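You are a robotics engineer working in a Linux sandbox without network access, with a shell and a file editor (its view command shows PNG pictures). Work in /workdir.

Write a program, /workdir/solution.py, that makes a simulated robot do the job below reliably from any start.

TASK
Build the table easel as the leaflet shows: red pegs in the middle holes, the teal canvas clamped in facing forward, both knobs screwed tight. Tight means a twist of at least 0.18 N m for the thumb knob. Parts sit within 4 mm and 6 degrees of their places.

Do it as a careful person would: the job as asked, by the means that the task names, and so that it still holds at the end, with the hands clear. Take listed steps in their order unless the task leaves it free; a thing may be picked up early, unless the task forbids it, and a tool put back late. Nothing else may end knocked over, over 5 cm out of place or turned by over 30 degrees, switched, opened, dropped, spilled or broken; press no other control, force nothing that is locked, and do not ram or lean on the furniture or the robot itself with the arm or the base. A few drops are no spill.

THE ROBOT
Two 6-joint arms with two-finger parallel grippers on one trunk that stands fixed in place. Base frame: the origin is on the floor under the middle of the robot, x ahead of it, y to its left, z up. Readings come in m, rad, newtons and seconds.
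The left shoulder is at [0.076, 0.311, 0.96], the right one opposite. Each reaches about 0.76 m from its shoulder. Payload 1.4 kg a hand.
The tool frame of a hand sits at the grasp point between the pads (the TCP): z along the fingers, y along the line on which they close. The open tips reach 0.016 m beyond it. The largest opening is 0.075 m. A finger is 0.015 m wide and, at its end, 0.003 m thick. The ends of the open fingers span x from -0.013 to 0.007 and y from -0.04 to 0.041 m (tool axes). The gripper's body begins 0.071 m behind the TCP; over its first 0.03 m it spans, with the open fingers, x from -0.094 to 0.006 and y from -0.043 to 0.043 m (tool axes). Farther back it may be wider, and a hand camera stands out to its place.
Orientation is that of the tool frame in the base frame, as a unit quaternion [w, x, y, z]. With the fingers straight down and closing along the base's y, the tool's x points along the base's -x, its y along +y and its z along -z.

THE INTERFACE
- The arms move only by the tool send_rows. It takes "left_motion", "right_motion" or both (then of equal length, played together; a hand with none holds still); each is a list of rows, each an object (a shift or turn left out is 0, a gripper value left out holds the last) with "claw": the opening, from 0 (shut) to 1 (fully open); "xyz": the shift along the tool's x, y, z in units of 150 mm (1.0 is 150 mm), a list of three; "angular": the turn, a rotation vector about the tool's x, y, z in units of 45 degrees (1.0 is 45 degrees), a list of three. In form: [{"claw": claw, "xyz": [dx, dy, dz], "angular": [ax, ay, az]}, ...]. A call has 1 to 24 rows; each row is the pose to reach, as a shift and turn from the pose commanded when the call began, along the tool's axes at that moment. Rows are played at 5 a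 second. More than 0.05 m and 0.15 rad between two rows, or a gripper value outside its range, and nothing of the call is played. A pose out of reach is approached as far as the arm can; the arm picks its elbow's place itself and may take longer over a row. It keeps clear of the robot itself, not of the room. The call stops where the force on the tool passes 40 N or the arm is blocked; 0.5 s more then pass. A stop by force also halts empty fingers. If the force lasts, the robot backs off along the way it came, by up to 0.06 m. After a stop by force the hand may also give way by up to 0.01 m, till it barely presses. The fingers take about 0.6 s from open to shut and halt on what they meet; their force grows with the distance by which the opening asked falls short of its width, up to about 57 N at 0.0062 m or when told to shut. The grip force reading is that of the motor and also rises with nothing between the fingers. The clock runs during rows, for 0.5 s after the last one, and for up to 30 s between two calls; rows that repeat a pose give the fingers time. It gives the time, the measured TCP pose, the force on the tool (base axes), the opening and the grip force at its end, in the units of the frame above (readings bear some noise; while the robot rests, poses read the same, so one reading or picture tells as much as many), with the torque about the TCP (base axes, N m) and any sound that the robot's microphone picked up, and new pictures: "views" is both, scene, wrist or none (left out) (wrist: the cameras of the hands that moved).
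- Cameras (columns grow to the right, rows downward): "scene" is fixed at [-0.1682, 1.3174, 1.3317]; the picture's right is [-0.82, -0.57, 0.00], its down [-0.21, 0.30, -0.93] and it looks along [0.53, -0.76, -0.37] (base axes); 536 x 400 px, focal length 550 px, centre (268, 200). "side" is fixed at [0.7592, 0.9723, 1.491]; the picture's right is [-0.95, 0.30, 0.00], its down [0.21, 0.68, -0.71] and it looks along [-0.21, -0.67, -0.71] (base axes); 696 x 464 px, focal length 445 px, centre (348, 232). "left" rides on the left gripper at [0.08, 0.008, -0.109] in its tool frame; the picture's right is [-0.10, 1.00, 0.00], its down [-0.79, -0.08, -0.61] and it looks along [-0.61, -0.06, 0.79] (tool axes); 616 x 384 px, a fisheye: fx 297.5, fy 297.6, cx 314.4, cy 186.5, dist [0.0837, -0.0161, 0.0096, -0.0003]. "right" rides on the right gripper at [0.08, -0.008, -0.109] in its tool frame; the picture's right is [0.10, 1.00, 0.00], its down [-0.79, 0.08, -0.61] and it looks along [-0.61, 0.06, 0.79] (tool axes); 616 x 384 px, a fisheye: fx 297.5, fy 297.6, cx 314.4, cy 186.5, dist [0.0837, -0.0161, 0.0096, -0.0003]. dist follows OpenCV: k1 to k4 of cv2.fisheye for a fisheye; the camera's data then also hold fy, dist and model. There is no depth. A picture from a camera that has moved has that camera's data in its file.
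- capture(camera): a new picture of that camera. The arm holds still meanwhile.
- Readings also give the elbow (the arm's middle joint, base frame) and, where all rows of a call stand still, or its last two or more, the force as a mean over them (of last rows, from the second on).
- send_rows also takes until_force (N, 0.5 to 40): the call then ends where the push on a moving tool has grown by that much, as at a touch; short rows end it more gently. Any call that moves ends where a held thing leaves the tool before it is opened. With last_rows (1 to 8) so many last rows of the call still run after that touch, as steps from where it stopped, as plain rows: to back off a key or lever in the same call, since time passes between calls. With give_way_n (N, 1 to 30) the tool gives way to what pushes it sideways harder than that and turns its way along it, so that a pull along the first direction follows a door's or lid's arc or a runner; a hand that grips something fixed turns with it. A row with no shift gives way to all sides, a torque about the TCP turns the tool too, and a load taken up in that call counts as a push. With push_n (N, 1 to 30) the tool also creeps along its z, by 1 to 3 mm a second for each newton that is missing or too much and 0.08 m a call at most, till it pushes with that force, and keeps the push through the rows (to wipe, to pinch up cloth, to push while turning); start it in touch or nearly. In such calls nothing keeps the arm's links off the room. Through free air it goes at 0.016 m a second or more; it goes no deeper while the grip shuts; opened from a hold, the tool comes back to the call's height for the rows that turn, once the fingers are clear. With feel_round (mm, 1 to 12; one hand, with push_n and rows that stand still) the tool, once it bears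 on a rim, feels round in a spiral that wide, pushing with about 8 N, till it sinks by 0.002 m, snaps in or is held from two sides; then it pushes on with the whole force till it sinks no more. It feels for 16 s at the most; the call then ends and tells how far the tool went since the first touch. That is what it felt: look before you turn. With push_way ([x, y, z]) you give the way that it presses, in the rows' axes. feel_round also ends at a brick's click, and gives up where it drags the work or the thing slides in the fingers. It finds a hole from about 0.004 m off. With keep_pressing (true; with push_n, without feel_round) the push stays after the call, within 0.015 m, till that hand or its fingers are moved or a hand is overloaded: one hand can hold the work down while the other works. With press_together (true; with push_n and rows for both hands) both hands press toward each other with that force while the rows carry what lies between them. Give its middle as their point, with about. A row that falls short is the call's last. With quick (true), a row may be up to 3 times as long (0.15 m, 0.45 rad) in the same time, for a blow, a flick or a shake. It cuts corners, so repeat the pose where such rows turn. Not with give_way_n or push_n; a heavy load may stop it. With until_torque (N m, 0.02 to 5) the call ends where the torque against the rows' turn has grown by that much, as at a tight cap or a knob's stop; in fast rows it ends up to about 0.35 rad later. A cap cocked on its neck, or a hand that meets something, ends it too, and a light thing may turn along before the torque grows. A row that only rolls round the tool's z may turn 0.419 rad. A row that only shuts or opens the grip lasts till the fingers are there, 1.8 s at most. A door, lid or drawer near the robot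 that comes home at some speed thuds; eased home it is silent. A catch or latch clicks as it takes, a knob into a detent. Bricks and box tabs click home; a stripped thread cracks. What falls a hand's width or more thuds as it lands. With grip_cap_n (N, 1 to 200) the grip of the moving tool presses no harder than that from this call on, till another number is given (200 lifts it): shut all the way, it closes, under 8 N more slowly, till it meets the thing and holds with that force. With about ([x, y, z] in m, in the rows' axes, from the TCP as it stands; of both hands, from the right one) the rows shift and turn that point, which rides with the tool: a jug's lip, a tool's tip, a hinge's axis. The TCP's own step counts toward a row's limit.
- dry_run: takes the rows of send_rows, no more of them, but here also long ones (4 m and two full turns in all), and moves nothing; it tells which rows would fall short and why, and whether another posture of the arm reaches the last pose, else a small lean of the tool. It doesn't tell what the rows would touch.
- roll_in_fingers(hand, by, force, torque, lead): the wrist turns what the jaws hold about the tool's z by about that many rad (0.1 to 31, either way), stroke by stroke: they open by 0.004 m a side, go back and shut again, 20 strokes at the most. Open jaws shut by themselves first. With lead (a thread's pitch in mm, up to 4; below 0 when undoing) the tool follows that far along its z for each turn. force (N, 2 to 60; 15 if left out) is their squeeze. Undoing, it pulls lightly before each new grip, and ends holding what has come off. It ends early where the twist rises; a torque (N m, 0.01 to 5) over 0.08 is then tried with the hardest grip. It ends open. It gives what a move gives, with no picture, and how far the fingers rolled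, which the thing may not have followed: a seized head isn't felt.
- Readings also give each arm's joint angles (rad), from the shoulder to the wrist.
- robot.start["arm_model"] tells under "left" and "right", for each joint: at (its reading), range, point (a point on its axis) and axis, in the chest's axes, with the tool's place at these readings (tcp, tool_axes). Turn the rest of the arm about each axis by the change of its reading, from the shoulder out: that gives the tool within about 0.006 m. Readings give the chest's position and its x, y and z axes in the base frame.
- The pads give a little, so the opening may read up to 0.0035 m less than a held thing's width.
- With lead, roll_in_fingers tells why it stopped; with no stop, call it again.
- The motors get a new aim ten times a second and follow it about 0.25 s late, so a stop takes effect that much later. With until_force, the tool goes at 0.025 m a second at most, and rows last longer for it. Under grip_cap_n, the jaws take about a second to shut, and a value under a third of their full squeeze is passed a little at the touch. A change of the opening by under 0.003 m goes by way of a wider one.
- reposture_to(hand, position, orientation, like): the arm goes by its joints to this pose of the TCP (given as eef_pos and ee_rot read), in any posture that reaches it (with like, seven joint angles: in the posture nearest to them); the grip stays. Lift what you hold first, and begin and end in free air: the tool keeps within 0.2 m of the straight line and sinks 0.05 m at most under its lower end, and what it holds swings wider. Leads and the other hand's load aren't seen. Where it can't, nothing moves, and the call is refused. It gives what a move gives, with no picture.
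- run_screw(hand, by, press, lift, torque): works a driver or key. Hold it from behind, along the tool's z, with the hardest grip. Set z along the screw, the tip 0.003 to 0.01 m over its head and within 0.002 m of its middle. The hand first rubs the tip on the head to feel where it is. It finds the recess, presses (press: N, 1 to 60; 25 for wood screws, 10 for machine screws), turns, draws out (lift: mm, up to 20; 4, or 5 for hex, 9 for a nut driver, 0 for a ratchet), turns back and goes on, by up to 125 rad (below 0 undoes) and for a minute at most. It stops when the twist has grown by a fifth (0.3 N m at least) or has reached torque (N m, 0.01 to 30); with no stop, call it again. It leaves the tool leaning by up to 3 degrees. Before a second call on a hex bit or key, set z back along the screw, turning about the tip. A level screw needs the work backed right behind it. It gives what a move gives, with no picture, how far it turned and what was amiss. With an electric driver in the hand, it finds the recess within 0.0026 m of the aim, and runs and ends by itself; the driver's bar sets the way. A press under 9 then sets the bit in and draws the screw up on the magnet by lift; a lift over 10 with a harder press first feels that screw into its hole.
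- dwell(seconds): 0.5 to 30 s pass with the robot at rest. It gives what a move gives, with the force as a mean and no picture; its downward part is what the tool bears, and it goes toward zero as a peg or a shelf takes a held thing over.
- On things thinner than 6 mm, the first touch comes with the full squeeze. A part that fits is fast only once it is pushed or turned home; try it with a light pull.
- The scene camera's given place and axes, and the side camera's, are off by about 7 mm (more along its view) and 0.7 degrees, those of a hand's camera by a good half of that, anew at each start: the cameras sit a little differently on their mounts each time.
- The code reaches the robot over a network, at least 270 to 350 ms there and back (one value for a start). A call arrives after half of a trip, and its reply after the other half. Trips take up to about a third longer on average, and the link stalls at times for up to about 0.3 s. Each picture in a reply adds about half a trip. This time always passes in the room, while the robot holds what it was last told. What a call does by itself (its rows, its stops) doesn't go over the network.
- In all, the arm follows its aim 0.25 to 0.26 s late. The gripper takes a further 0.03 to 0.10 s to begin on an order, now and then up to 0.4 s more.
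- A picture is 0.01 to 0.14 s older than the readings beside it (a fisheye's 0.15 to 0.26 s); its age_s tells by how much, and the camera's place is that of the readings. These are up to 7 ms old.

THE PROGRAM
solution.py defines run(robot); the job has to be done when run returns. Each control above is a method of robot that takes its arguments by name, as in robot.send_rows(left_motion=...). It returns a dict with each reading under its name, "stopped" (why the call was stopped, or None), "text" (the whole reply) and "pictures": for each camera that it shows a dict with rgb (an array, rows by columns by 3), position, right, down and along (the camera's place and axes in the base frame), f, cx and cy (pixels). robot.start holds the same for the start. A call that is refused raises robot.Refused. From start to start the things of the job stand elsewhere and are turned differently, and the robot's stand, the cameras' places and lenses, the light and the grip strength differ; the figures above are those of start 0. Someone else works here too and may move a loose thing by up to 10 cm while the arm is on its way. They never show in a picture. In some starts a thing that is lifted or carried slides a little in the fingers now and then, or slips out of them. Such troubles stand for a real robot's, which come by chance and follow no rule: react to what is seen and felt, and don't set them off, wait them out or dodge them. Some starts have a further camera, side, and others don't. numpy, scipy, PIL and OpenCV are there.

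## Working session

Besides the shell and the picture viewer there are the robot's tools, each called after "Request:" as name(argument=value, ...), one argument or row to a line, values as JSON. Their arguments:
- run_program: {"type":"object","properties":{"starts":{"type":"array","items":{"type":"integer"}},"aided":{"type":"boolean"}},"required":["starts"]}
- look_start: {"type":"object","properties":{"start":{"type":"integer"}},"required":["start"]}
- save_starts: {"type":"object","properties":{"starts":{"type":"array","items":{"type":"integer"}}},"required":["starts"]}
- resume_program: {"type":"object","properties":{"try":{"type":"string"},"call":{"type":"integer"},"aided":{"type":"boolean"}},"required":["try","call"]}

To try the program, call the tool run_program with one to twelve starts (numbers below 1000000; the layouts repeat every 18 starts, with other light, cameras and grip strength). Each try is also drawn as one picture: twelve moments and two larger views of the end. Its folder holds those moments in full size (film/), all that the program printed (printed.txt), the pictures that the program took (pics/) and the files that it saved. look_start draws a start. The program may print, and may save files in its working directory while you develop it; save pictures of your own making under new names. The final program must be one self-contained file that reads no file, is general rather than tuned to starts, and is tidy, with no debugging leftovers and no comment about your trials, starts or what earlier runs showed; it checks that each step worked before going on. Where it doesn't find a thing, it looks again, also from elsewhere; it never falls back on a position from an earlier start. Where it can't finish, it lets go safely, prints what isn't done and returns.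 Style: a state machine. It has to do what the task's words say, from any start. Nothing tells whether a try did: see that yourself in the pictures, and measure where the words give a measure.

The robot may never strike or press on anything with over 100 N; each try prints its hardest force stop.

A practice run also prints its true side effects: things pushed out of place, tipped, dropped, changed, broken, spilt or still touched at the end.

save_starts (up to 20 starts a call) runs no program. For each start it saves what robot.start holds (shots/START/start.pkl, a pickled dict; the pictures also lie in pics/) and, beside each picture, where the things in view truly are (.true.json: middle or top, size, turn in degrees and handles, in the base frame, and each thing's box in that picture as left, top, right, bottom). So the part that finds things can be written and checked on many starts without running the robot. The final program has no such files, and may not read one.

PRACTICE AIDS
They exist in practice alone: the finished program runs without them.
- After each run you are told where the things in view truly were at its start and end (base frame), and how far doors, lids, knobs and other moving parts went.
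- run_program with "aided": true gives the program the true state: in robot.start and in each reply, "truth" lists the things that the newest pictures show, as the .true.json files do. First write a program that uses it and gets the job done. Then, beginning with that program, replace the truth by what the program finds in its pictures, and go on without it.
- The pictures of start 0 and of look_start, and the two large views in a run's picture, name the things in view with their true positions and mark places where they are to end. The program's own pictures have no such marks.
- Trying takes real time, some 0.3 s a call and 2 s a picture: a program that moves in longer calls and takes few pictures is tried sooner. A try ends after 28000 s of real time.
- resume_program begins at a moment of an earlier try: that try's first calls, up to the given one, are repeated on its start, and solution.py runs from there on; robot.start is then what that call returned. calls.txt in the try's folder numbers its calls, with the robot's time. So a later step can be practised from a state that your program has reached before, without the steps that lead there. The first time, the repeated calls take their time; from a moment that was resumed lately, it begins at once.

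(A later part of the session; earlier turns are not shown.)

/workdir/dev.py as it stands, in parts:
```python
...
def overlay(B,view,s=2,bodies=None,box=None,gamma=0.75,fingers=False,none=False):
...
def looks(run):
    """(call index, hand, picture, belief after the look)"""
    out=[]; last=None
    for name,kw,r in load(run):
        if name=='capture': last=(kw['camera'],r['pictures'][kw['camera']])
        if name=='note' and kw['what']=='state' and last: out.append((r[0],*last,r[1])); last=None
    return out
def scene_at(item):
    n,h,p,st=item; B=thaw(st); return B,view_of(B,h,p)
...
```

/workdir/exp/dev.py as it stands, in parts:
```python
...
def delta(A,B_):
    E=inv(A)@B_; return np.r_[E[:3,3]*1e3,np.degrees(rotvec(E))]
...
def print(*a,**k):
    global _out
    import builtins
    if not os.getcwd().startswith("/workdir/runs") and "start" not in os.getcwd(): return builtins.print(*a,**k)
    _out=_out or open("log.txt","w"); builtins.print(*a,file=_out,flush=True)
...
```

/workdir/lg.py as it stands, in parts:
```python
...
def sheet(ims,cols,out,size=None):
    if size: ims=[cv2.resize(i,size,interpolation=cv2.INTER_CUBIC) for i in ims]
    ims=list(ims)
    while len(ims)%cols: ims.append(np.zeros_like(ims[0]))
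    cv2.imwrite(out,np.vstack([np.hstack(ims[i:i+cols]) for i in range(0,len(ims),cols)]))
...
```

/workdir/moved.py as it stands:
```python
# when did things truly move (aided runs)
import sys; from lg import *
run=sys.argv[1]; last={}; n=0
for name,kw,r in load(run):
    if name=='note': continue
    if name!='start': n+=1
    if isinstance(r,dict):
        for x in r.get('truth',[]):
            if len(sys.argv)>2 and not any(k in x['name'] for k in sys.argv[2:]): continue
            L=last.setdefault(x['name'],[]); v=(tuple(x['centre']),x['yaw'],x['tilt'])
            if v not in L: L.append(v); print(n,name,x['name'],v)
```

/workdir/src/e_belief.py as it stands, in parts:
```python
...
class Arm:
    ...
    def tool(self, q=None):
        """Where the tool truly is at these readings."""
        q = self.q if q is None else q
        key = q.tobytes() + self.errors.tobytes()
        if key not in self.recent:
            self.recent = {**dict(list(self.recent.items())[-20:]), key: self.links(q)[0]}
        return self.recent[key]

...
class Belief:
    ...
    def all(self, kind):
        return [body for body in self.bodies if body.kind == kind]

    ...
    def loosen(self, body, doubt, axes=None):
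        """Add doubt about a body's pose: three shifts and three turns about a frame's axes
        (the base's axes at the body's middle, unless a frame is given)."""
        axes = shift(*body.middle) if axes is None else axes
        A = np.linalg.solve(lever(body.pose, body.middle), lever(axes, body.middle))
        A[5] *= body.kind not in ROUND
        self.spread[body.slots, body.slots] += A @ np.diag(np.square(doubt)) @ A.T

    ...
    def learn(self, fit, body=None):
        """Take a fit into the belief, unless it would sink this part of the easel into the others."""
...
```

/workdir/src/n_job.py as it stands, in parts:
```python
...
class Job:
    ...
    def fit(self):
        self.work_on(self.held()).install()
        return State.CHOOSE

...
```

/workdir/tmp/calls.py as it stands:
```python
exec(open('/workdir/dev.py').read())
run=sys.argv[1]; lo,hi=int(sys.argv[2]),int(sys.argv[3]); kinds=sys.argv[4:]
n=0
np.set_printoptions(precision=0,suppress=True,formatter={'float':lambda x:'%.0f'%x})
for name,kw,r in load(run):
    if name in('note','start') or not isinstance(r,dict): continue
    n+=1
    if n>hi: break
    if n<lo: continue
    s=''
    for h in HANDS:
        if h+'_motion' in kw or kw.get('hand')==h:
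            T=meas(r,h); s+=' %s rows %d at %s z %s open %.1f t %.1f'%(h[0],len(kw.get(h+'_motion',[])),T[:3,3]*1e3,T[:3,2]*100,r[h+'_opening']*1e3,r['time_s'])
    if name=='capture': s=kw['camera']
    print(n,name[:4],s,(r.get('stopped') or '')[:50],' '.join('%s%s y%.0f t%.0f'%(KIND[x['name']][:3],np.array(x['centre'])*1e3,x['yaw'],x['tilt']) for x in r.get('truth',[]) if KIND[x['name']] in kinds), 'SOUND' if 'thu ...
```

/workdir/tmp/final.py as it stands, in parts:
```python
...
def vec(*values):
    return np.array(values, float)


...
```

View /workdir/tmp/a.png

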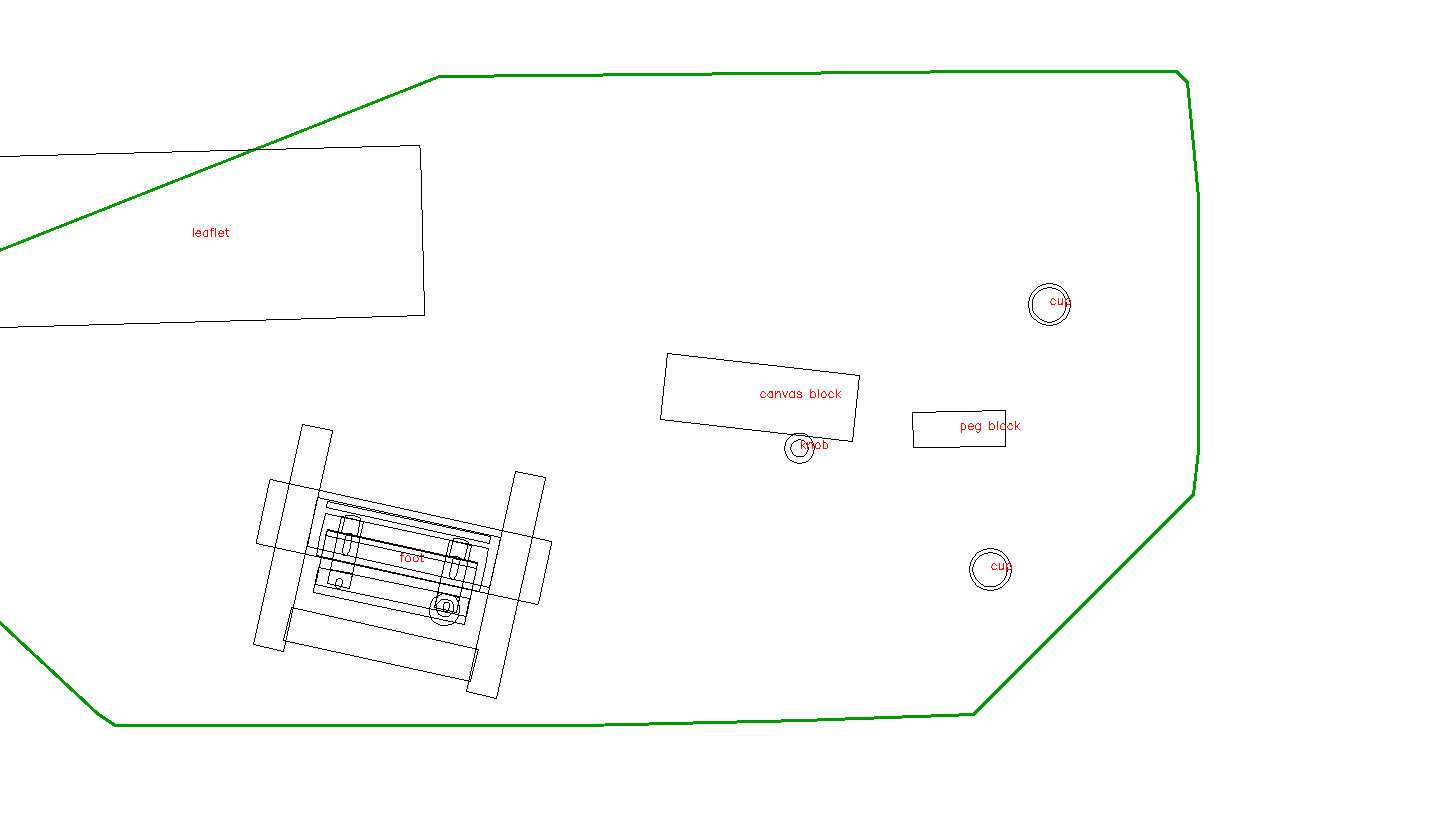

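```bash
cd /workdir; export OMP_NUM_THREADS=1 OPENBLAS_NUM_THREADS=1; python3 moved.py runs/026_start160 | grep -i "block" | cut -c1-200; sed -n '445,470p' runs/026_start160/log.txt | cut -c1-160; echo; sed -n '1120,1160p' runs/026_start158/log.txt | cut -c1-170
```

```text
0 start canvas block ((0.571, 0.044, 0.753), -89.0, 0)
0 start peg block ((0.512, -0.125, 0.753), -90.0, 0)
353 send_rows canvas block ((0.569, 0.046, 0.753), -89.0, 0)
355 send_rows canvas block ((0.545, 0.054, 0.753), -98.0, 0)
== CHOOSE canvas 5 call 371 t 863 cpu 92
== PUT_DOWN canvas 5 call 371 t 863 cpu 92
  look l 373 foo 0.90/105 led 0.87/59 upr 0.91/11 upr 0.69/5 can 0.04/146 kno 0.62/29
  look l 379 foo 0.90/111 led 0.87/58 upr 0.88/17 upr 0.85/12 can 0.98/134 can 0.92/86 kno 0.61/25
== CHOOSE canvas 5 call 379 t 880 cpu 93
== FETCH canvas 5 call 379 t 880 cpu 93
  fetch canvas 0.80 False
  take canvas 1.05 left 28 skew 8 
  look l 381 foo 0.93/98 led 0.90/54 upr 0.92/29 upr 0.85/23 can 0.98/96 can 0.79/108
  look l 383 foo 0.90/99 led 0.88/51 upr 0.99/20 upr 0.82/14 can 0.98/126 can 0.79/109 kno 0.45/12
  grip miss [  -0.3    0.5    0.5   -0.1   -0.3   -0.1]
  opening 15.1
  look l 387 foo 0.92/98 led 0.91/54 upr 0.97/28 upr 0.85/21 can 0.99/128 can 0.95/87
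  in hand change [   0.6    1.4    0.8    1.8   -0.1   -1.4]
== FIT canvas 5 call 387 t 896 cpu 95
  look l 389 foo 0.87/75 lea 0.88/82 led 0.92/49 upr 0.74/33 upr 0.95/12 can 0.89/87
  look r 392 foo 0.74/81 led 0.80/108 upr 0.59/38 upr 0.56/36 can 0.82/96
  look l 394 foo 0.79/78 lea 0.87/79 led 0.87/51 upr 0.64/34 upr 0.96/9 can 0.82/74
  look r 395 foo 0.73/82 led 0.80/111 upr 0.57/37 upr 0.60/36 can 0.80/99
lined [  -0.1   -0.0    5.2   -0.1    0.3   -0.1] bias [  -0.8    1.3   -0.5    2.2    1.7    4.3]
 adv 0.4 [   1.1   -1.5    2.5   -0.2   -0.4   -0.1]
 adv 0.1 [   0.5   -1.9    2.4   -0.3   -0.3   -0.1]
  look l 399 foo 0.73/77 lea 0.87/79 led 0.88/46 upr 0.60/52 upr 0.97/8 can 0.85/74
  look r 400 foo 0.71/79 led 0.82/95 upr 0.59/37 upr 0.66/37 can 0.77/70
seen [   1.9   -0.3    2.2   -0.5   -0.2    0.1] [([0.412, 0.382, 0.903], 76.0, 16)]
  look l 403 foo 0.78/77 lea 0.86/79 led 0.90/49 upr 0.59/34 upr 0.98/9 can 0.83/78

lined [  -0.7    1.4    3.5    0.2    0.3    0.2] bias [  -1.6    0.8   -0.6   -2.9   -0.5    0.5]
 in [   1.3    0.1   14.0   -0.1   -0.4    0.0]
 adv 10.0 [   2.7   -1.0   12.3    0.2   -0.6    0.1]
 adv 8.3 [   3.7    0.2   10.6    0.2   -0.6    0.1]
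 adv 6.6 [   3.9   -0.4    8.2    0.3   -0.7    0.1]
  look l 1159 foo 0.77/96 lea 0.86/86 led 0.84/76 upr 1.00/22 can 0.21/14 cup 0.62/16
  look r 1160 foo 0.83/62 lea 0.80/73 led 0.79/80 upr 0.93/49 upr 0.87/50 can 0.90/22 cla 0.79/20 cup 0.51/9 peg 0.64/5
seen [   2.8    0.5    8.2    0.3   -0.8   -0.0] [([0.418, 0.222, 0.857], 59.0, 7), ([0.615, -0.077, 0.754], -168.0, 0)]
  entered cup 0 [  -2.6    1.0]
 adv 3.2 [   3.0    0.2    3.3    0.1    0.0   -0.1]
  look l 1162 foo 0.76/100 lea 0.84/83 led 0.80/67 upr 1.00/22 can 0.19/11 cup 0.69/15
  look r 1163 foo 0.86/64 lea 0.76/72 led 0.79/74 upr 0.96/50 upr 0.92/49 can 0.96/20 cla 0.81/20 cup 0.34/9 peg 0.57/5
seen [   3.4    0.3    2.9    0.1   -0.2   -0.0] [([0.418, 0.223, 0.852], 59.0, 7), ([0.615, -0.077, 0.754], -168.0, 0)]
  look l 1167 foo 0.83/71 lea 0.88/107 led 0.86/57 upr 0.79/36 can 0.61/73 cla 0.77/29 cup 0.60/24
  look r 1168 foo 0.84/65 lea 0.70/72 led 0.75/73 upr 0.96/50 upr 0.85/48 can 0.96/19 cla 0.83/20 cup 0.80/21 peg 0.70/5
released [   1.0    0.3    1.0    0.2    1.0   -0.0] [([0.419, 0.222, 0.85], 59.0, 7), ([0.615, -0.077, 0.754], -168.0, 0)] [([0.526, 0.227, 0.769], -169.0, 0)]
== CHOOSE cup 11 call 1168 t 2761 cpu 151
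  misplacement canvas [  -1.1   -1.3    0.3] 1.9
== CHECK cup 11 call 1168 t 2761 cpu 151
  misplacement cup [  -0.5   -0.7   -0.2] 4.5
  misplacement cup [  -0.5   -0.7   -0.2] 4.5
== CHOOSE cup 11 call 1168 t 2761 cpu 151
  misplacement canvas [  -1.1   -1.3    0.3] 1.9
== FETCH cup 10 call 1168 t 2761 cpu 151
  fetch cup -1.00 False
== ARRANGE cup 10 call 1168 t 2761 cpu 151
   way 8 [ 497.5  148.1] 123 2 []
  slide right 81 8 of 8
  look r 1171 foo 0.85/192 lea 0.64/51 led 0.86/79 upr 0.92/78 upr 0.81/12 cla 0.77/20 rai 0.90/8 cup 0.47/18 peg 0.62/4
  look r 1173 foo 0.77/145 lea 0.56/50 led 0.90/97 upr 0.88/75 upr 0.87/23 cla 0.78/16 cup 0.47/14 peg 0.69/5
  grip miss [   1.0   -1.1   -1.1    0.1    0.0   -0.2]
  opening 27.0
  slid [  -7.7    0.6    4.5   -0.5    1.7    0.4] [   8.4    4.5   10.6   -0.5   -2.5  -27.8]
  slid [   0.3   -5.6    4.3   -0.5    1.4    1.4] [   8.9    3.8    9.4    6.9   -7.5  -50.4]
  slid [   9.7  -10.9    5.3   -1.2    1.2    2.8] [   3.9    1.8    4.5   25.2  -24.2  -76.5]
  slid [   6.8   -9.2    4.4   -1.0    1.0    2.1] [   0.4   -0.5    2.0   39.3  -36.7  -97.7]
  slid [  -1.0    1.1   -0.3    0.0   -1.0   -1.1] [   0.7    3.0   -0.7   38.6  -34.1  -79.6]
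Trouble while trying to slide the easel to where the hands can work on it: the jaws are empty: the foot has slipped out
   at send:1246 < play:1272 < relax:1344 < let_go:2487 < slide:2527 < arrange:3747
== RECOVER cup 10 call 1184 t 2799 cpu 154
== CHOOSE cup 10 call 1186 t 2803 cpu 155
```

```bash
cd /workdir; export OMP_NUM_THREADS=1 OPENBLAS_NUM_THREADS=1; cat exp/stop2.py; PYTHONPATH=$PYTHONPATH:/workdir python3 tmp/calls.py runs/026_start160 350 358 canvas | cut -c1-200; sed -n '1160,$p' runs/026_start158/log.txt | grep -v "look\|cand\|misplace" | cut -c1-150 | head -90; cat tmp/dryall.txt
```

```text
_T0=_time.time()
STOP=lambda job,state: _time.time()-_T0>4200 or sum(v for k,v in job.count.items() if k[0]=='troubles')>14
350 send  l rows 11 at [565 120 811] z [4 -69 -72] open 41.7 t 818.1  can[571 44 797] y-89 t0 
351 send  l rows 7 at [568 120 815] z [5 -69 -72] open 41.7 t 820.3  can[571 44 797] y-89 t0 
352 send  l rows 2 at [568 120 814] z [5 -69 -72] open 14.9 t 821.8  can[571 44 797] y-90 t0 
353 send  l rows 6 at [566 120 846] z [4 -69 -72] open 14.8 t 823.8  can[568 44 804] y-90 t5 
354 capt left  can[568 44 804] y-90 t5 
355 send  l rows 24 at [395 120 1062] z [46 12 -88] open 14.8 t 830.7  can[410 160 973] y105 t66 
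356 send  l rows 21 at [388 294 955] z [42 64 -64] open 14.8 t 835.8  can[427 375 911] y72 t16 
357 capt left  can[427 375 911] y72 t16 
358 send  l rows 10 at [392 295 947] z [43 65 -62] open 14.8 t 840.7  can[431 377 905] y73 t19 
== CHOOSE cup 10 call 1186 t 2803 cpu 155
== SEARCH cup 10 call 1186 t 2803 cpu 155
  search foot True [ 485.1  232.1  769.4]  [([0.5, 0.222, 0.769], 166.0, 0)]
== CHOOSE cup 10 call 1196 t 2827 cpu 160
== SWEEP cup 10 call 1196 t 2827 cpu 160
  far []
== CHOOSE cup 10 call 1196 t 2827 cpu 160
== FETCH cup 10 call 1196 t 2827 cpu 160
  fetch cup -1.00 False
== ARRANGE cup 10 call 1196 t 2827 cpu 160
   way 6 [ 500.1  157.2] 118 2 []
  slide right 79 6 of 6
  grip miss [   0.4   -0.3    1.3    0.2    0.1   -0.1]
  opening 27.4
  slid [   7.6   -7.4    3.2   -0.4    1.0    3.9] [   1.1    2.1   -2.0    5.8  -23.0  -27.7]
  slid [  19.8  -10.6    1.8   -0.3    0.7    4.8] [  -9.5   -4.1    2.7    9.9  -46.6  -55.7]
  slid [  18.2  -10.3    2.7   -0.6    0.4    4.0] [ -20.0   -9.0    6.0   18.3  -66.9  -83.7]
  slid [  15.8   -8.9    2.2   -0.7   -0.1    3.1] [ -29.1  -13.5    8.0   28.6  -85.2 -105.4]
  easel at [  69.6  -17.7    0.0   -0.0    0.0   38.0]
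== CHOOSE cup 10 call 1212 t 2869 cpu 164
== FETCH cup 10 call 1212 t 2869 cpu 164
  fetch cup -1.00 False
== ARRANGE cup 10 call 1212 t 2869 cpu 164
   way 6 [ 497.9  151.8] 116 2 []
  slide right 79 6 of 6
  grip miss [   0.8   -0.5    1.7    0.2   -0.1    0.1]
  opening 27.9
  slid [  18.2   -6.3    0.8    0.3    0.7    4.9] [  -6.8    1.2   -0.0   -3.0  -26.4  -30.4]
  slid [  17.1   -6.1    1.3    0.1    0.6    4.5] [ -14.7   -1.1    2.1   -4.8  -49.7  -58.4]
  slid [  15.1   -6.2    1.7   -0.3    0.1    3.4] [ -21.9   -3.2    2.1    1.8  -70.2  -85.8]
  easel at [  77.7  -20.7    0.1   -0.0    0.0   35.8]
== CHOOSE cup 10 call 1225 t 2896 cpu 169
== FETCH cup 10 call 1225 t 2896 cpu 169
  fetch cup -1.00 False
== ARRANGE cup 10 call 1225 t 2896 cpu 169
   way 6 [ 497.2  155.7] 122 2 []
  slide right 79 6 of 6
  grip miss [   1.3    0.2   -0.4   -0.0    0.2    0.0]
  opening 27.7
  slid [  15.3   -4.3   -0.5    0.8    0.6    4.7] [  -2.8    4.4   -2.9   -8.8  -27.0  -29.6]
  slid [  13.2   -3.6   -0.3    0.6    0.4    3.6] [  -7.9    7.4   -5.2  -16.1  -47.4  -57.6]
  slid [  11.3   -4.8    1.1   -0.1   -0.1    2.1] [ -14.2    8.5   -4.9  -15.6  -60.0  -72.7]
  slid [  11.2   -6.0    3.7   -1.0   -0.2    1.2] [ -23.4    9.5   -6.7   -2.8  -63.9  -77.1]
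  slid [  10.5   -6.0    2.6   -0.8   -0.1    1.3] [ -31.7    8.4   -5.2    6.8  -68.2  -83.1]
  slid [  11.1   -5.3   -1.3   -0.4   -1.5    1.2] [ -34.3    5.8   -2.4   16.0  -88.7  -82.1]
Trouble while trying to slide the easel to where the hands can work on it: the jaws are empty: the foot has slipped out
   at send:1246 < play:1272 < relax:1344 < let_go:2487 < slide:2527 < arrange:3747
== RECOVER cup 10 call 1240 t 2927 cpu 172
== CHOOSE cup 10 call 1242 t 2930 cpu 173
== SEARCH cup 10 call 1242 t 2930 cpu 173
  search foot True [ 494.3  224.1  769.4]  [([0.511, 0.214, 0.769], 146.0, 0)]
== CHOOSE cup 10 call 1256 t 2972 cpu 178
== SWEEP cup 10 call 1256 t 2972 cpu 178
  far []
== CHOOSE cup 10 call 1256 t 2972 cpu 178
== FETCH cup 10 call 1256 t 2972 cpu 178
  fetch cup -1.00 False
== ARRANGE cup 10 call 1256 t 2972 cpu 178
   way 6 [ 494.3  149.1] 118 2 []
  slide left 79 6 of 6
  grip miss [   0.4    3.4    1.8    0.1    0.0    0.2]
  opening 27.4
  slid [   5.4   -6.6    4.2   -0.5    1.3    2.4] [  -3.9    8.3  -26.4   16.3  -11.7  -18.1]
  slid [  13.3  -14.9    3.2   -0.6    0.8    3.8] [ -21.2    9.6  -34.8   12.6  -20.3  -46.1]
  slid [  10.4  -10.5    3.1   -0.9    0.3    2.5] [ -29.8    9.6  -41.7    8.1  -33.2  -73.1]
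  slid [   7.8   -6.8    1.5   -0.7   -0.2    1.2] [ -36.5   10.0  -49.7    8.6  -43.2  -82.2]
  slid [   1.4    2.5   -0.9   -0.4   -1.2   -0.9] [ -31.5    6.2  -49.5    4.4  -49.5  -72.8]
  slid [  -2.3   12.4   -4.8    0.8   -2.3   -2.9] [ -19.3    3.1  -42.8  -13.2  -43.8  -45.3]
  slid [  -0.8   10.5   -4.8    0.7   -2.3   -2.4] [  -9.5   -0.8  -36.3  -31.0  -39.5  -20.8]
Trouble while trying to slide the easel to where the hands can work on it: the jaws are empty: the foot has slipped out
   at send:1246 < play:1272 < relax:1344 < let_go:2487 < slide:2527 < arrange:3747
== RECOVER cup 10 call 1275 t 3020 cpu 183
== CHOOSE cup 10 call 1277 t 3024 cpu 183
== SEARCH cup 10 call 1277 t 3024 cpu 183
  search foot True [ 495.2  209.7  769.3]  [([0.51, 0.198, 0.769], 145.0, 0)]
== CHOOSE cup 10 call 1285 t 3065 cpu 202
== SWEEP cup 10 call 1285 t 3065 cpu 202
  far []
== CHOOSE cup 10 call 1285 t 3065 cpu 202
== FETCH cup 10 call 1285 t 3065 cpu 202
  fetch cup -1.00 False
== ARRANGE cup 10 call 1285 t 3065 cpu 202
   way 5 [ 495.2  149.7] 117 2 []
  slide left 81 5 of 5
  grip miss [  -0.0    0.8    0.5   -0.2   -0.1   -0.0]
  opening 27.8
  slid [   4.0   -4.7    3.1   -0.4    1.3    1.9] [  -1.7   -2.2    3.0   -8.5   -4.4  -26.4]
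  slid [   8.4   -9.4    3.4   -0.7    0.9    2.4] [ -10.4   -3.3   -0.4  -16.4  -13.7  -54.4]
  slid [   7.5   -8.2    1.9   -0.6    0.6    1.7] [ -20.0   -3.1   -7.7  -15.2  -20.8  -71.7]
  slid [   5.7   -2.3   -0.0   -0.7   -0.9    0.5] [ -19.3   -6.4   -8.0  -25.1  -32.8  -77.8]
0 cpu 70 robot 1256 push 4 slide 2 clear 0 take 18 troubles 0 The easel is built.
1 cpu 58 robot 1127 push 0 slide 4 clear 0 take 17 troubles 0 The easel is built.
3 cpu 44 robot 1003 push 0 slide 2 clear 0 take 14 troubles 0 The easel is built.
5 cpu 66 robot 1101 push 0 slide 3 clear 2 take 15 troubles 1 The easel is built.
6 cpu 35 robot 979 push 0 slide 2 clear 0 take 14 troubles 0 The easel is built.
8 cpu 44 robot 1172 push 0 slide 3 clear 0 take 16 troubles 0 The easel is built.
9 cpu 59 robot 1175 push 1 slide 2 clear 0 take 17 troubles 0 The easel is built.
10 cpu 49 robot 987 push 0 slide 3 clear 0 take 13 troubles 0 The easel is built.
11 cpu 54 robot 1141 push 3 slide 1 clear 0 take 16 troubles 0 The easel is built.
12 cpu 44 robot 1070 push 0 slide 2 clear 0 take 16 troubles 0 The easel is built.
15 cpu 53 robot 1080 push 0 slide 2 clear 0 take 16 troubles 1 The easel is built.
16 cpu 56 robot 1259 push 2 slide 1 clear 0 take 17 troubles 0 The easel is built.
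```

```bash
cd /workdir; tail -12 runs/026_start158/log.txt | cut -c1-200; tail -5 runs/026_start158/printed.txt | cut -c1-200; tail -2 runs/026_start158/calls.txt | cut -c1-200; grep "^==" runs/026_start158/log.txt | awk '{k=$3" "$4; if(k!=p){print $2,k,$6,$8}; p=k}'; sed -n '680,706p' runs/026_start158/log.txt | cut -c1-220; for f in runs/02[3-6]_*; do grep -A14 "  slide " $f/log.txt | awk -v f=$f '/  slide /{g=$3} /easel at/{print g,"ok",$0} /slipped/{print g,"SLIP",f}'; done | awk '{c[($1>=70&&$1<82)?"corner":"other" " " ]++; if($2=="SLIP")s[($1>=70&&$1<82)?"corner":"other" " "]++} END{for(k in c)print k,c[k],s[k]}'
```

```text
  misplacement upright [  -1.8   -4.5    0.4] 1.9
  misplacement peg [  -0.6   -0.6    0.6] 4.4
  misplacement peg [  -0.1   -0.5    0.6] 1.4
  misplacement ledge [   0.6   -0.6   -1.7] 5.1
  misplacement canvas [  -1.2   -1.4    0.3] 1.9
  misplacement clamp [  -0.2    1.1   -2.2] 2.7
  misplacement rail [  -1.8    0.2   -0.7] 0.6
  misplacement knob [  -1.1   -0.1   -0.2] 0.3
  misplacement knob [  -1.1   -0.1    0.0] 0.9
  misplacement cup [   0.4   -0.9   -0.2] 5.0
Not done: cup
end: t 3148 done 11 of 12 cpu 212 rss 338
T1184 cup Trouble: the jaws are empty: the foot has slipped out
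T1240 cup Trouble: the jaws are empty: the foot has slipped out
T1275 cup Trouble: the jaws are empty: the foot has slipped out
T1298 cup Trouble: the jaws are empty: the foot has slipped out
end: t 3148 done 11 of 12 cpu 212 rss 338
1314 3142.2 s capture
1315 3148.1 s send_rows
SURVEY upright 0 0 0
FIT upright 1 155 408
FETCH upright 0 180 459
SWEEP peg 2 237 590
SWEEP peg 3 273 682
SWEEP ledge 4 328 802
SWEEP canvas 5 529 1245
SWEEP clamp 6 582 1353
SWEEP rail 7 676 1597
SWEEP knob 8 717 1679
SWEEP knob 9 950 2238
CHECK peg 2 1123 2668
CHECK peg 3 1128 2682
SWEEP cup 10 1128 2682
FIT cup 11 1139 2711
FETCH cup 10 1168 2761
  misplacement canvas [   1.9   -0.0   -0.9] 5.3
  look l 580 foo 0.86/67 lea 0.83/36 led 0.80/58 upr 0.61/54 upr 0.51/46 can 0.78/149
  look r 582 foo 0.77/114 lea 0.62/63 led 0.70/27 upr 0.76/83 upr 0.83/109 can 0.90/16 cla 0.84/47 rai 0.98/15 peg 0.28/5
  misplacement canvas [  -1.5   -1.0   -0.3] 2.7
== CHOOSE canvas 5 call 582 t 1353 cpu 111
  misplacement canvas [  -1.5   -1.0   -0.3] 2.7
== SWEEP clamp 6 call 582 t 1353 cpu 111
  far []
== CHOOSE clamp 6 call 582 t 1353 cpu 111
  misplacement canvas [  -1.5   -1.0   -0.3] 2.7
== TIDY clamp 6 call 582 t 1353 cpu 111
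   plan canvas block [[1, 6]] to 733 99 -104 worth 0.27
   plan canvas block [[2, 5]] to 741 93 -113 worth 0.25
   plan canvas block [[6, 2], [2, 6]] to 766 112 -110 worth 0.56
   plan canvas block [[1, 2], [1, 4]] to 742 103 -101 worth 0.47
   plan canvas block [[1, 2], [2, 3]] to 746 99 -108 worth 0.43
   plan canvas block [[1, 2], [3, 2]] to 740 97 -118 worth 0.31
   plan canvas block [[6, 4], [2, 4]] to 764 137 -116 worth 0.39
   plan canvas block [[1, 2], [6, 1]] to 723 128 -118 worth 0.17
  look l 587 foo 0.95/44 can 0.93/143 cla 0.36/71 rai 0.78/111 cup 0.78/4 kno 0.61/35
  look l 589 foo 0.95/70 can 0.92/147 cla 0.34/70 rai 0.74/112 kno 0.56/36
  look l 591 foo 0.90/82 can 0.86/136 cla 0.25/51 rai 0.67/109 kno 0.67/22
  push canvas block left [   8.0   -6.0    0.0] 30 [ 695.6  118.1  752.8] [([0.703, 0.103, 0.753], -129.0, 0)]
Trouble while trying to push a block back to where it stood: stopped in row 13 (left hand): the force on the tool passed its limit at 40 N (the readings are from after the stop)
   at send:1248 < play:1272 < glide:1333 < make:3251 < tidy:3808
== RECOVER clamp 6 call 594 t 1391 cpu 116
== CHOOSE clamp 6 call 596 t 1395 cpu 116
corner 31 6
other  42 
```

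```bash
cd /workdir; sed -n '/^class Trouble/,$p' src/f_motion.py | sed -n '/^class Driver/,$p'
```

```text
class Driver:
    """Moves the arms and takes pictures, and keeps the belief's readings up to date."""

    def __init__(self, robot):
        self.robot, start = robot, robot.start
        self.belief = Belief({hand: inv(tool_reading(start, hand)) @ camera_pose(start["pictures"][hand])
                              for hand in HANDS})
        self.arms = self.belief.arms
        self.read(start)
        for hand, arm in self.arms.items():
            arm.command, arm.lens = tool_reading(start, hand), Lens(start["pictures"][hand])
            arm.aim = arm.q

    def other(self, arm):
        return next(a for a in self.arms.values() if a is not arm)

    def read(self, reply):
        self.reply = reply
        for hand, arm in self.arms.items():
            self.belief.arm_moved(arm, inverse(hand, tool_reading(reply, hand))[0])
            arm.opening = reply[hand + "_opening"]
            arm.force = np.array(reply[hand + "_contact_force"], float)
        return reply

    def picture(self, arm):
        return View(self.arms, arm.hand, self.robot.capture(camera=arm.hand)["pictures"][arm.hand])

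    def room(self, arm, opening=None):
        """The arm's surroundings as they are believed to be now."""
        held = self.belief.held(arm)
        return Room(arm, arm.opening if opening is None else opening, self.belief.placed(without=[held]),
                    held and (held.shape, held.local), self.other(arm))

    def send(self, arm, poses, opening=None, **options):
        """Command these poses, one per row."""
        for first in range(0, len(poses), 24):
            rows = []
            for T in poses[first:first + 24]:
                step = inv(arm.command) @ T
                rows.append({"xyz": (step[:3, 3] / 0.15).tolist(),
                             "angular": (rotvec(step) / (np.pi / 4)).tolist()})
                if opening is not None:
                    rows[-1]["claw"] = float(np.clip(opening / FULL_OPENING, 0, 1))
            reply = self.read(self.robot.send_rows(**{arm.hand + "_motion": rows}, **options))
            arm.command = T
            held = self.belief.held(arm)
            stop = reply["stopped"] or "out of reach" in reply["text"] and "the arm fell short of its way"
            if stop:
                self.resume(arm, reply)
            if held and opening is None and arm.opening < 0.004:
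                raise Trouble(f"the jaws are empty: the {held.kind} has slipped out")
            if stop:
                raise Stopped(stop.split(";")[0])
        return reply

    def resume(self, arm, reply):
        """After a call that ended where it liked, command the pose at which the tool rests."""
        arm.command, arm.aim = tool_reading(reply, arm.hand), arm.q
        try:
            self.read(self.robot.reposture_to(hand=arm.hand, position=list(reply[arm.hand + "_eef_pos"]),
                                              orientation=list(reply[arm.hand + "_ee_rot"])))
        except self.robot.Refused:
            pass

    def play(self, arm, Q, **options):
        """Command these joint readings, one per row; steps that are too long are divided."""
        Q, held = np.array(Q) + arm.bias - DROOP, self.belief.held(arm)
        if held:
            Q += give(arm, Q, WEIGHT.get(held.kind, 0.0) * EZ, apply(held.local, held.shape.middle))
        Q = np.clip(Q, JOINT_LOW - 0.02, JOINT_HIGH + 0.02)
        poses, last = [], arm.command
        for T in forward(arm.hand, Q):
            distance, angle = apart(last, T)
            n = 1 + int(max(distance / 0.048, angle / 0.145))
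            poses += [blend(last, T, (k + 1) / n) for k in range(n)]
            last = T
        return self.send(arm, poses, **options)

    def paced(self, arm, way, speed):
        """Postures along these waypoints, one per row, at up to this speed and gently at the ends."""
        Q = np.vstack([np.linspace(a, b, 2 + int(joint_way(a, b) / 0.004)) for a, b in zip(way, way[1:])])
        T = forward(arm.hand, Q)
        cosines = (np.einsum("nij,nij->n", T[1:, :3, :3], T[:-1, :3, :3]) - 1) / 2
        rows = np.max([np.linalg.norm(np.diff(T[:, :3, 3], axis=0), axis=1) / (0.2 * speed),
                       np.arccos(np.clip(cosines, -1, 1)) / min(0.13, speed),
                       np.abs(np.diff(Q[:, 2])) / np.clip(0.15 * Q[1:, 2], 0.04, 0.2)], axis=0)
        rows = np.r_[0, np.cumsum(rows + 1e-9)]
        n = int(rows[-1] + 2.5)
        steps = np.minimum(np.minimum(np.arange(1, n + 1), np.arange(n, 0, -1)) / 2.5, 1)
        at = np.cumsum(steps) / steps.sum() * rows[-1]
        return np.column_stack([np.interp(at, rows, joint) for joint in Q.T])

    def follow(self, arm, way, speed, **options):
        """Go along the waypoints, leading each joint by its friction."""
        Q = self.paced(arm, way, speed)
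        lead, leads = np.zeros(6), []
        for step in np.diff(np.vstack([way[0], Q]), axis=0):
            lead = np.clip(lead + 4 * step, -0.7 * STICTION, 0.7 * STICTION)
            leads.append(lead)
        arm.aim = way[-1]
        return self.play(arm, np.vstack([Q + leads, Q[-1] + lead]), **options)

    def travel(self, arm, goal, speed=0.2, opening=None, patience=400):
        """Go to a posture along a clear way. If the arm is stopped, it steps back and tries
        once more, slowly."""
        widest = None if opening is None else max(opening, arm.opening)
        for last_try in (False, True):
            way = self.room(arm, opening=widest).route(arm.q, goal, self.belief.random, patience)
            if way is None:
                raise Trouble(f"no clear way for the {arm.hand} arm")
            arm.bias, arm.rests = np.zeros(6), 0
            try:
                self.follow(arm, way, 0.08 if last_try or len(way) > 4 else speed, opening=opening)
                return
            except Stopped:
                Q = np.vstack([way[0], self.paced(arm, way, 0.1)])
                here = np.argmin(joint_way(Q, arm.q))
                self.follow(arm, [arm.q, *Q[max(here - 4, 0):here + 1][::-1]], 0.08)
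                if last_try:
                    raise

    def straight(self, arm, start, goal, count=None):
        """Postures that take the tool along a straight line."""
        count = count or 2 + int(apart(start, goal)[0] / 0.01)
        return arm.solve(np.array([blend(start, goal, s) for s in np.linspace(0, 1, count)]))[0]

    def line(self, arm, goal, speed=0.06, **options):
        return self.follow(arm, self.straight(arm, arm.tool(), goal), speed, **options)

    def glide(self, arm, goal, step=0.002, shake=1.3, push=None, **options):
        """Go straight to the goal in small, shaken steps, so that friction leaves little of a
        miss. push is a force and the point of the tool that is to exert it."""
        start = arm.tool(arm.aim)
        distance, angle = apart(start, goal)
        Q = self.straight(arm, start, goal, 2 + int(max(distance / step, angle / 0.02)))[1:]
        arm.aim, tail = Q[-1], shake * vec(1, 1, 0.9, 0.75, 0.55, 0)
        Q = shaken(np.vstack([Q, np.tile(Q[-1], (6, 1))]), np.r_[np.full(len(Q), shake), tail])
        return self.play(arm, Q + (give(arm, Q, *push) if push else 0), **options)

    def hover(self, arm, goal, step=0.004):
        """Glide to a goal in free air, and make up from then on for the sag that shows there."""
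        self.glide(arm, goal, step)
        arm.rests = min(arm.rests + 1, 4)
        arm.bias = arm.bias + (arm.aim - arm.q) / (arm.rests + 0.7)

    def relax(self, arm):
        """Stop pressing on whatever the tool touches."""
        arm.aim = arm.q
        self.play(arm, [arm.q, arm.q])

    def jaws_to(self, arm, opening, **options):
        return self.send(arm, [arm.command] * 2, opening, **options)
```

```bash
cd /workdir; export OMP_NUM_THREADS=1 OPENBLAS_NUM_THREADS=1; sed -n '/^class Fit/,$p' src/d_vision.py; grep -n "NO_FIT.*=" src/*.py | head -2; cat > tmp/v2.py <<'E'
from dev import *
ims=[]
for it in looks('runs/026_start160'):
    if it[0] in (354,357,359):
      for scale in (1,3):
        B,v=scene_at(it); c=B.all('canvas')[0]; l0=c.local
        B.loosen(c,vec(0.004,0.0005/scale,0.004,0.02/scale,0.12,0.02/scale)*scale/vec(1,1,1,1,scale**.5,1),c.parent.tool())
        t=time.time(); f=B.fit(v,c); print(it[0],scale,f.quality,f.lines,time.time()-t)
        if f.quality>0.75: B.learn(f,c); print(delta(l0,c.local),c.middle*1e3)
      ims.append(overlay(B,v,0.9))
sheet(ims,3,'tmp/a.png')
E
PYTHONPATH=$PYTHONPATH:/workdir python3 tmp/v2.py
```

```text
class Fit:
    """A shape's pose fitted to one picture. motion is how far it went from the expected pose
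    (a shift of the pivot and a turn); quality is the share of its outline that was found."""

    def __init__(self, view, camera, shape, T, colours, spread, others, alike, random):
        self.pivot = pivot = apply(T, shape.middle)
        self.motion, self.precision = np.zeros(6), np.zeros((6, 6))
        self.quality = self.evidence = self.lines = self.share = 0.0
        doubt = None
        for _ in range(4):
            step = shift(*(pivot + self.motion[:3])) @ pose(rotation(self.motion[3:])) @ shift(*-pivot)
            outline = Outline(view, camera, shape, step @ T, pivot + self.motion[:3], others, alike)
            if len(outline.pixels) < 8:
                self.quality = self.evidence = self.lines = self.share = 0.0
                return
            J = outline.jacobian
            if doubt is None:
                doubt = np.percentile(np.sqrt(((J @ spread) * J).sum(1)), 80)
            finest = max(0.7, 0.0002 * outline.scale)
            outline.search(view, int(np.clip(2.5 * doubt + 2.5, 3, 45)), colours)
            blurs = np.geomspace(np.clip(doubt / 2.5, 1.5 * finest, 7), finest, 6)
            motion, self.precision = outline.best_motion(-self.motion, spread, blurs, random)
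            self.motion = self.motion + motion
            found = np.minimum(2 * outline.agreement(motion[None], 1.3 * finest)[0].max(1), 1)
            firm = outline.weight * np.where(outline.free | outline.rim, 1.0, 0.4)
            self.quality, self.evidence = found @ firm / firm.sum(), found @ firm
            self.lines, self.share = firm.sum(), len(found) / outline.whole
            doubt = np.percentile(np.abs(J @ motion), 90) / 6
            if doubt < 0.25:
                return

    @property
    def good(self):
        return self.quality > GOOD_FIT and self.evidence > 6
src/d_vision.py:204:GOOD_FIT, FAIR_FIT, NO_FIT = 0.62, 0.47, 0.27
354 1 0.9782418031215606 53.02525565452725 0.08638215065002441
[  -0.3    1.2  -22.0    1.1    3.5   -0.2] [ 563.6   48.8  805.4]
354 3 0.982779997623919 48.94736681576715 0.03148031234741211
[   1.2    1.4  -22.3    1.2    2.8   -0.4] [ 563.7   47.9  805.2]
357 1 0.9283594491006193 86.03663649261972 0.033980369567871094
[  -2.3    2.7  -23.1    1.8    4.5   -0.2] [ 412.7  379.2  911.4]
357 3 0.9248461931640071 85.90174913503239 0.032453060150146484
[  -2.1    2.7  -23.9    1.8    4.5   -0.2] [ 412.9  379.4  910.7]
359 1 0.92520377142296 85.89943300092801 0.029364347457885742
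[  -2.3    2.7  -23.1    1.9    4.5   -0.2] [ 416.3  381.2  905.0]
359 3 0.9551736620921067 81.11341120127099 0.03158307075500488
[   3.8    2.6  -22.2    1.9    1.6   -0.4] [ 416.9  384.6  906.2]
```

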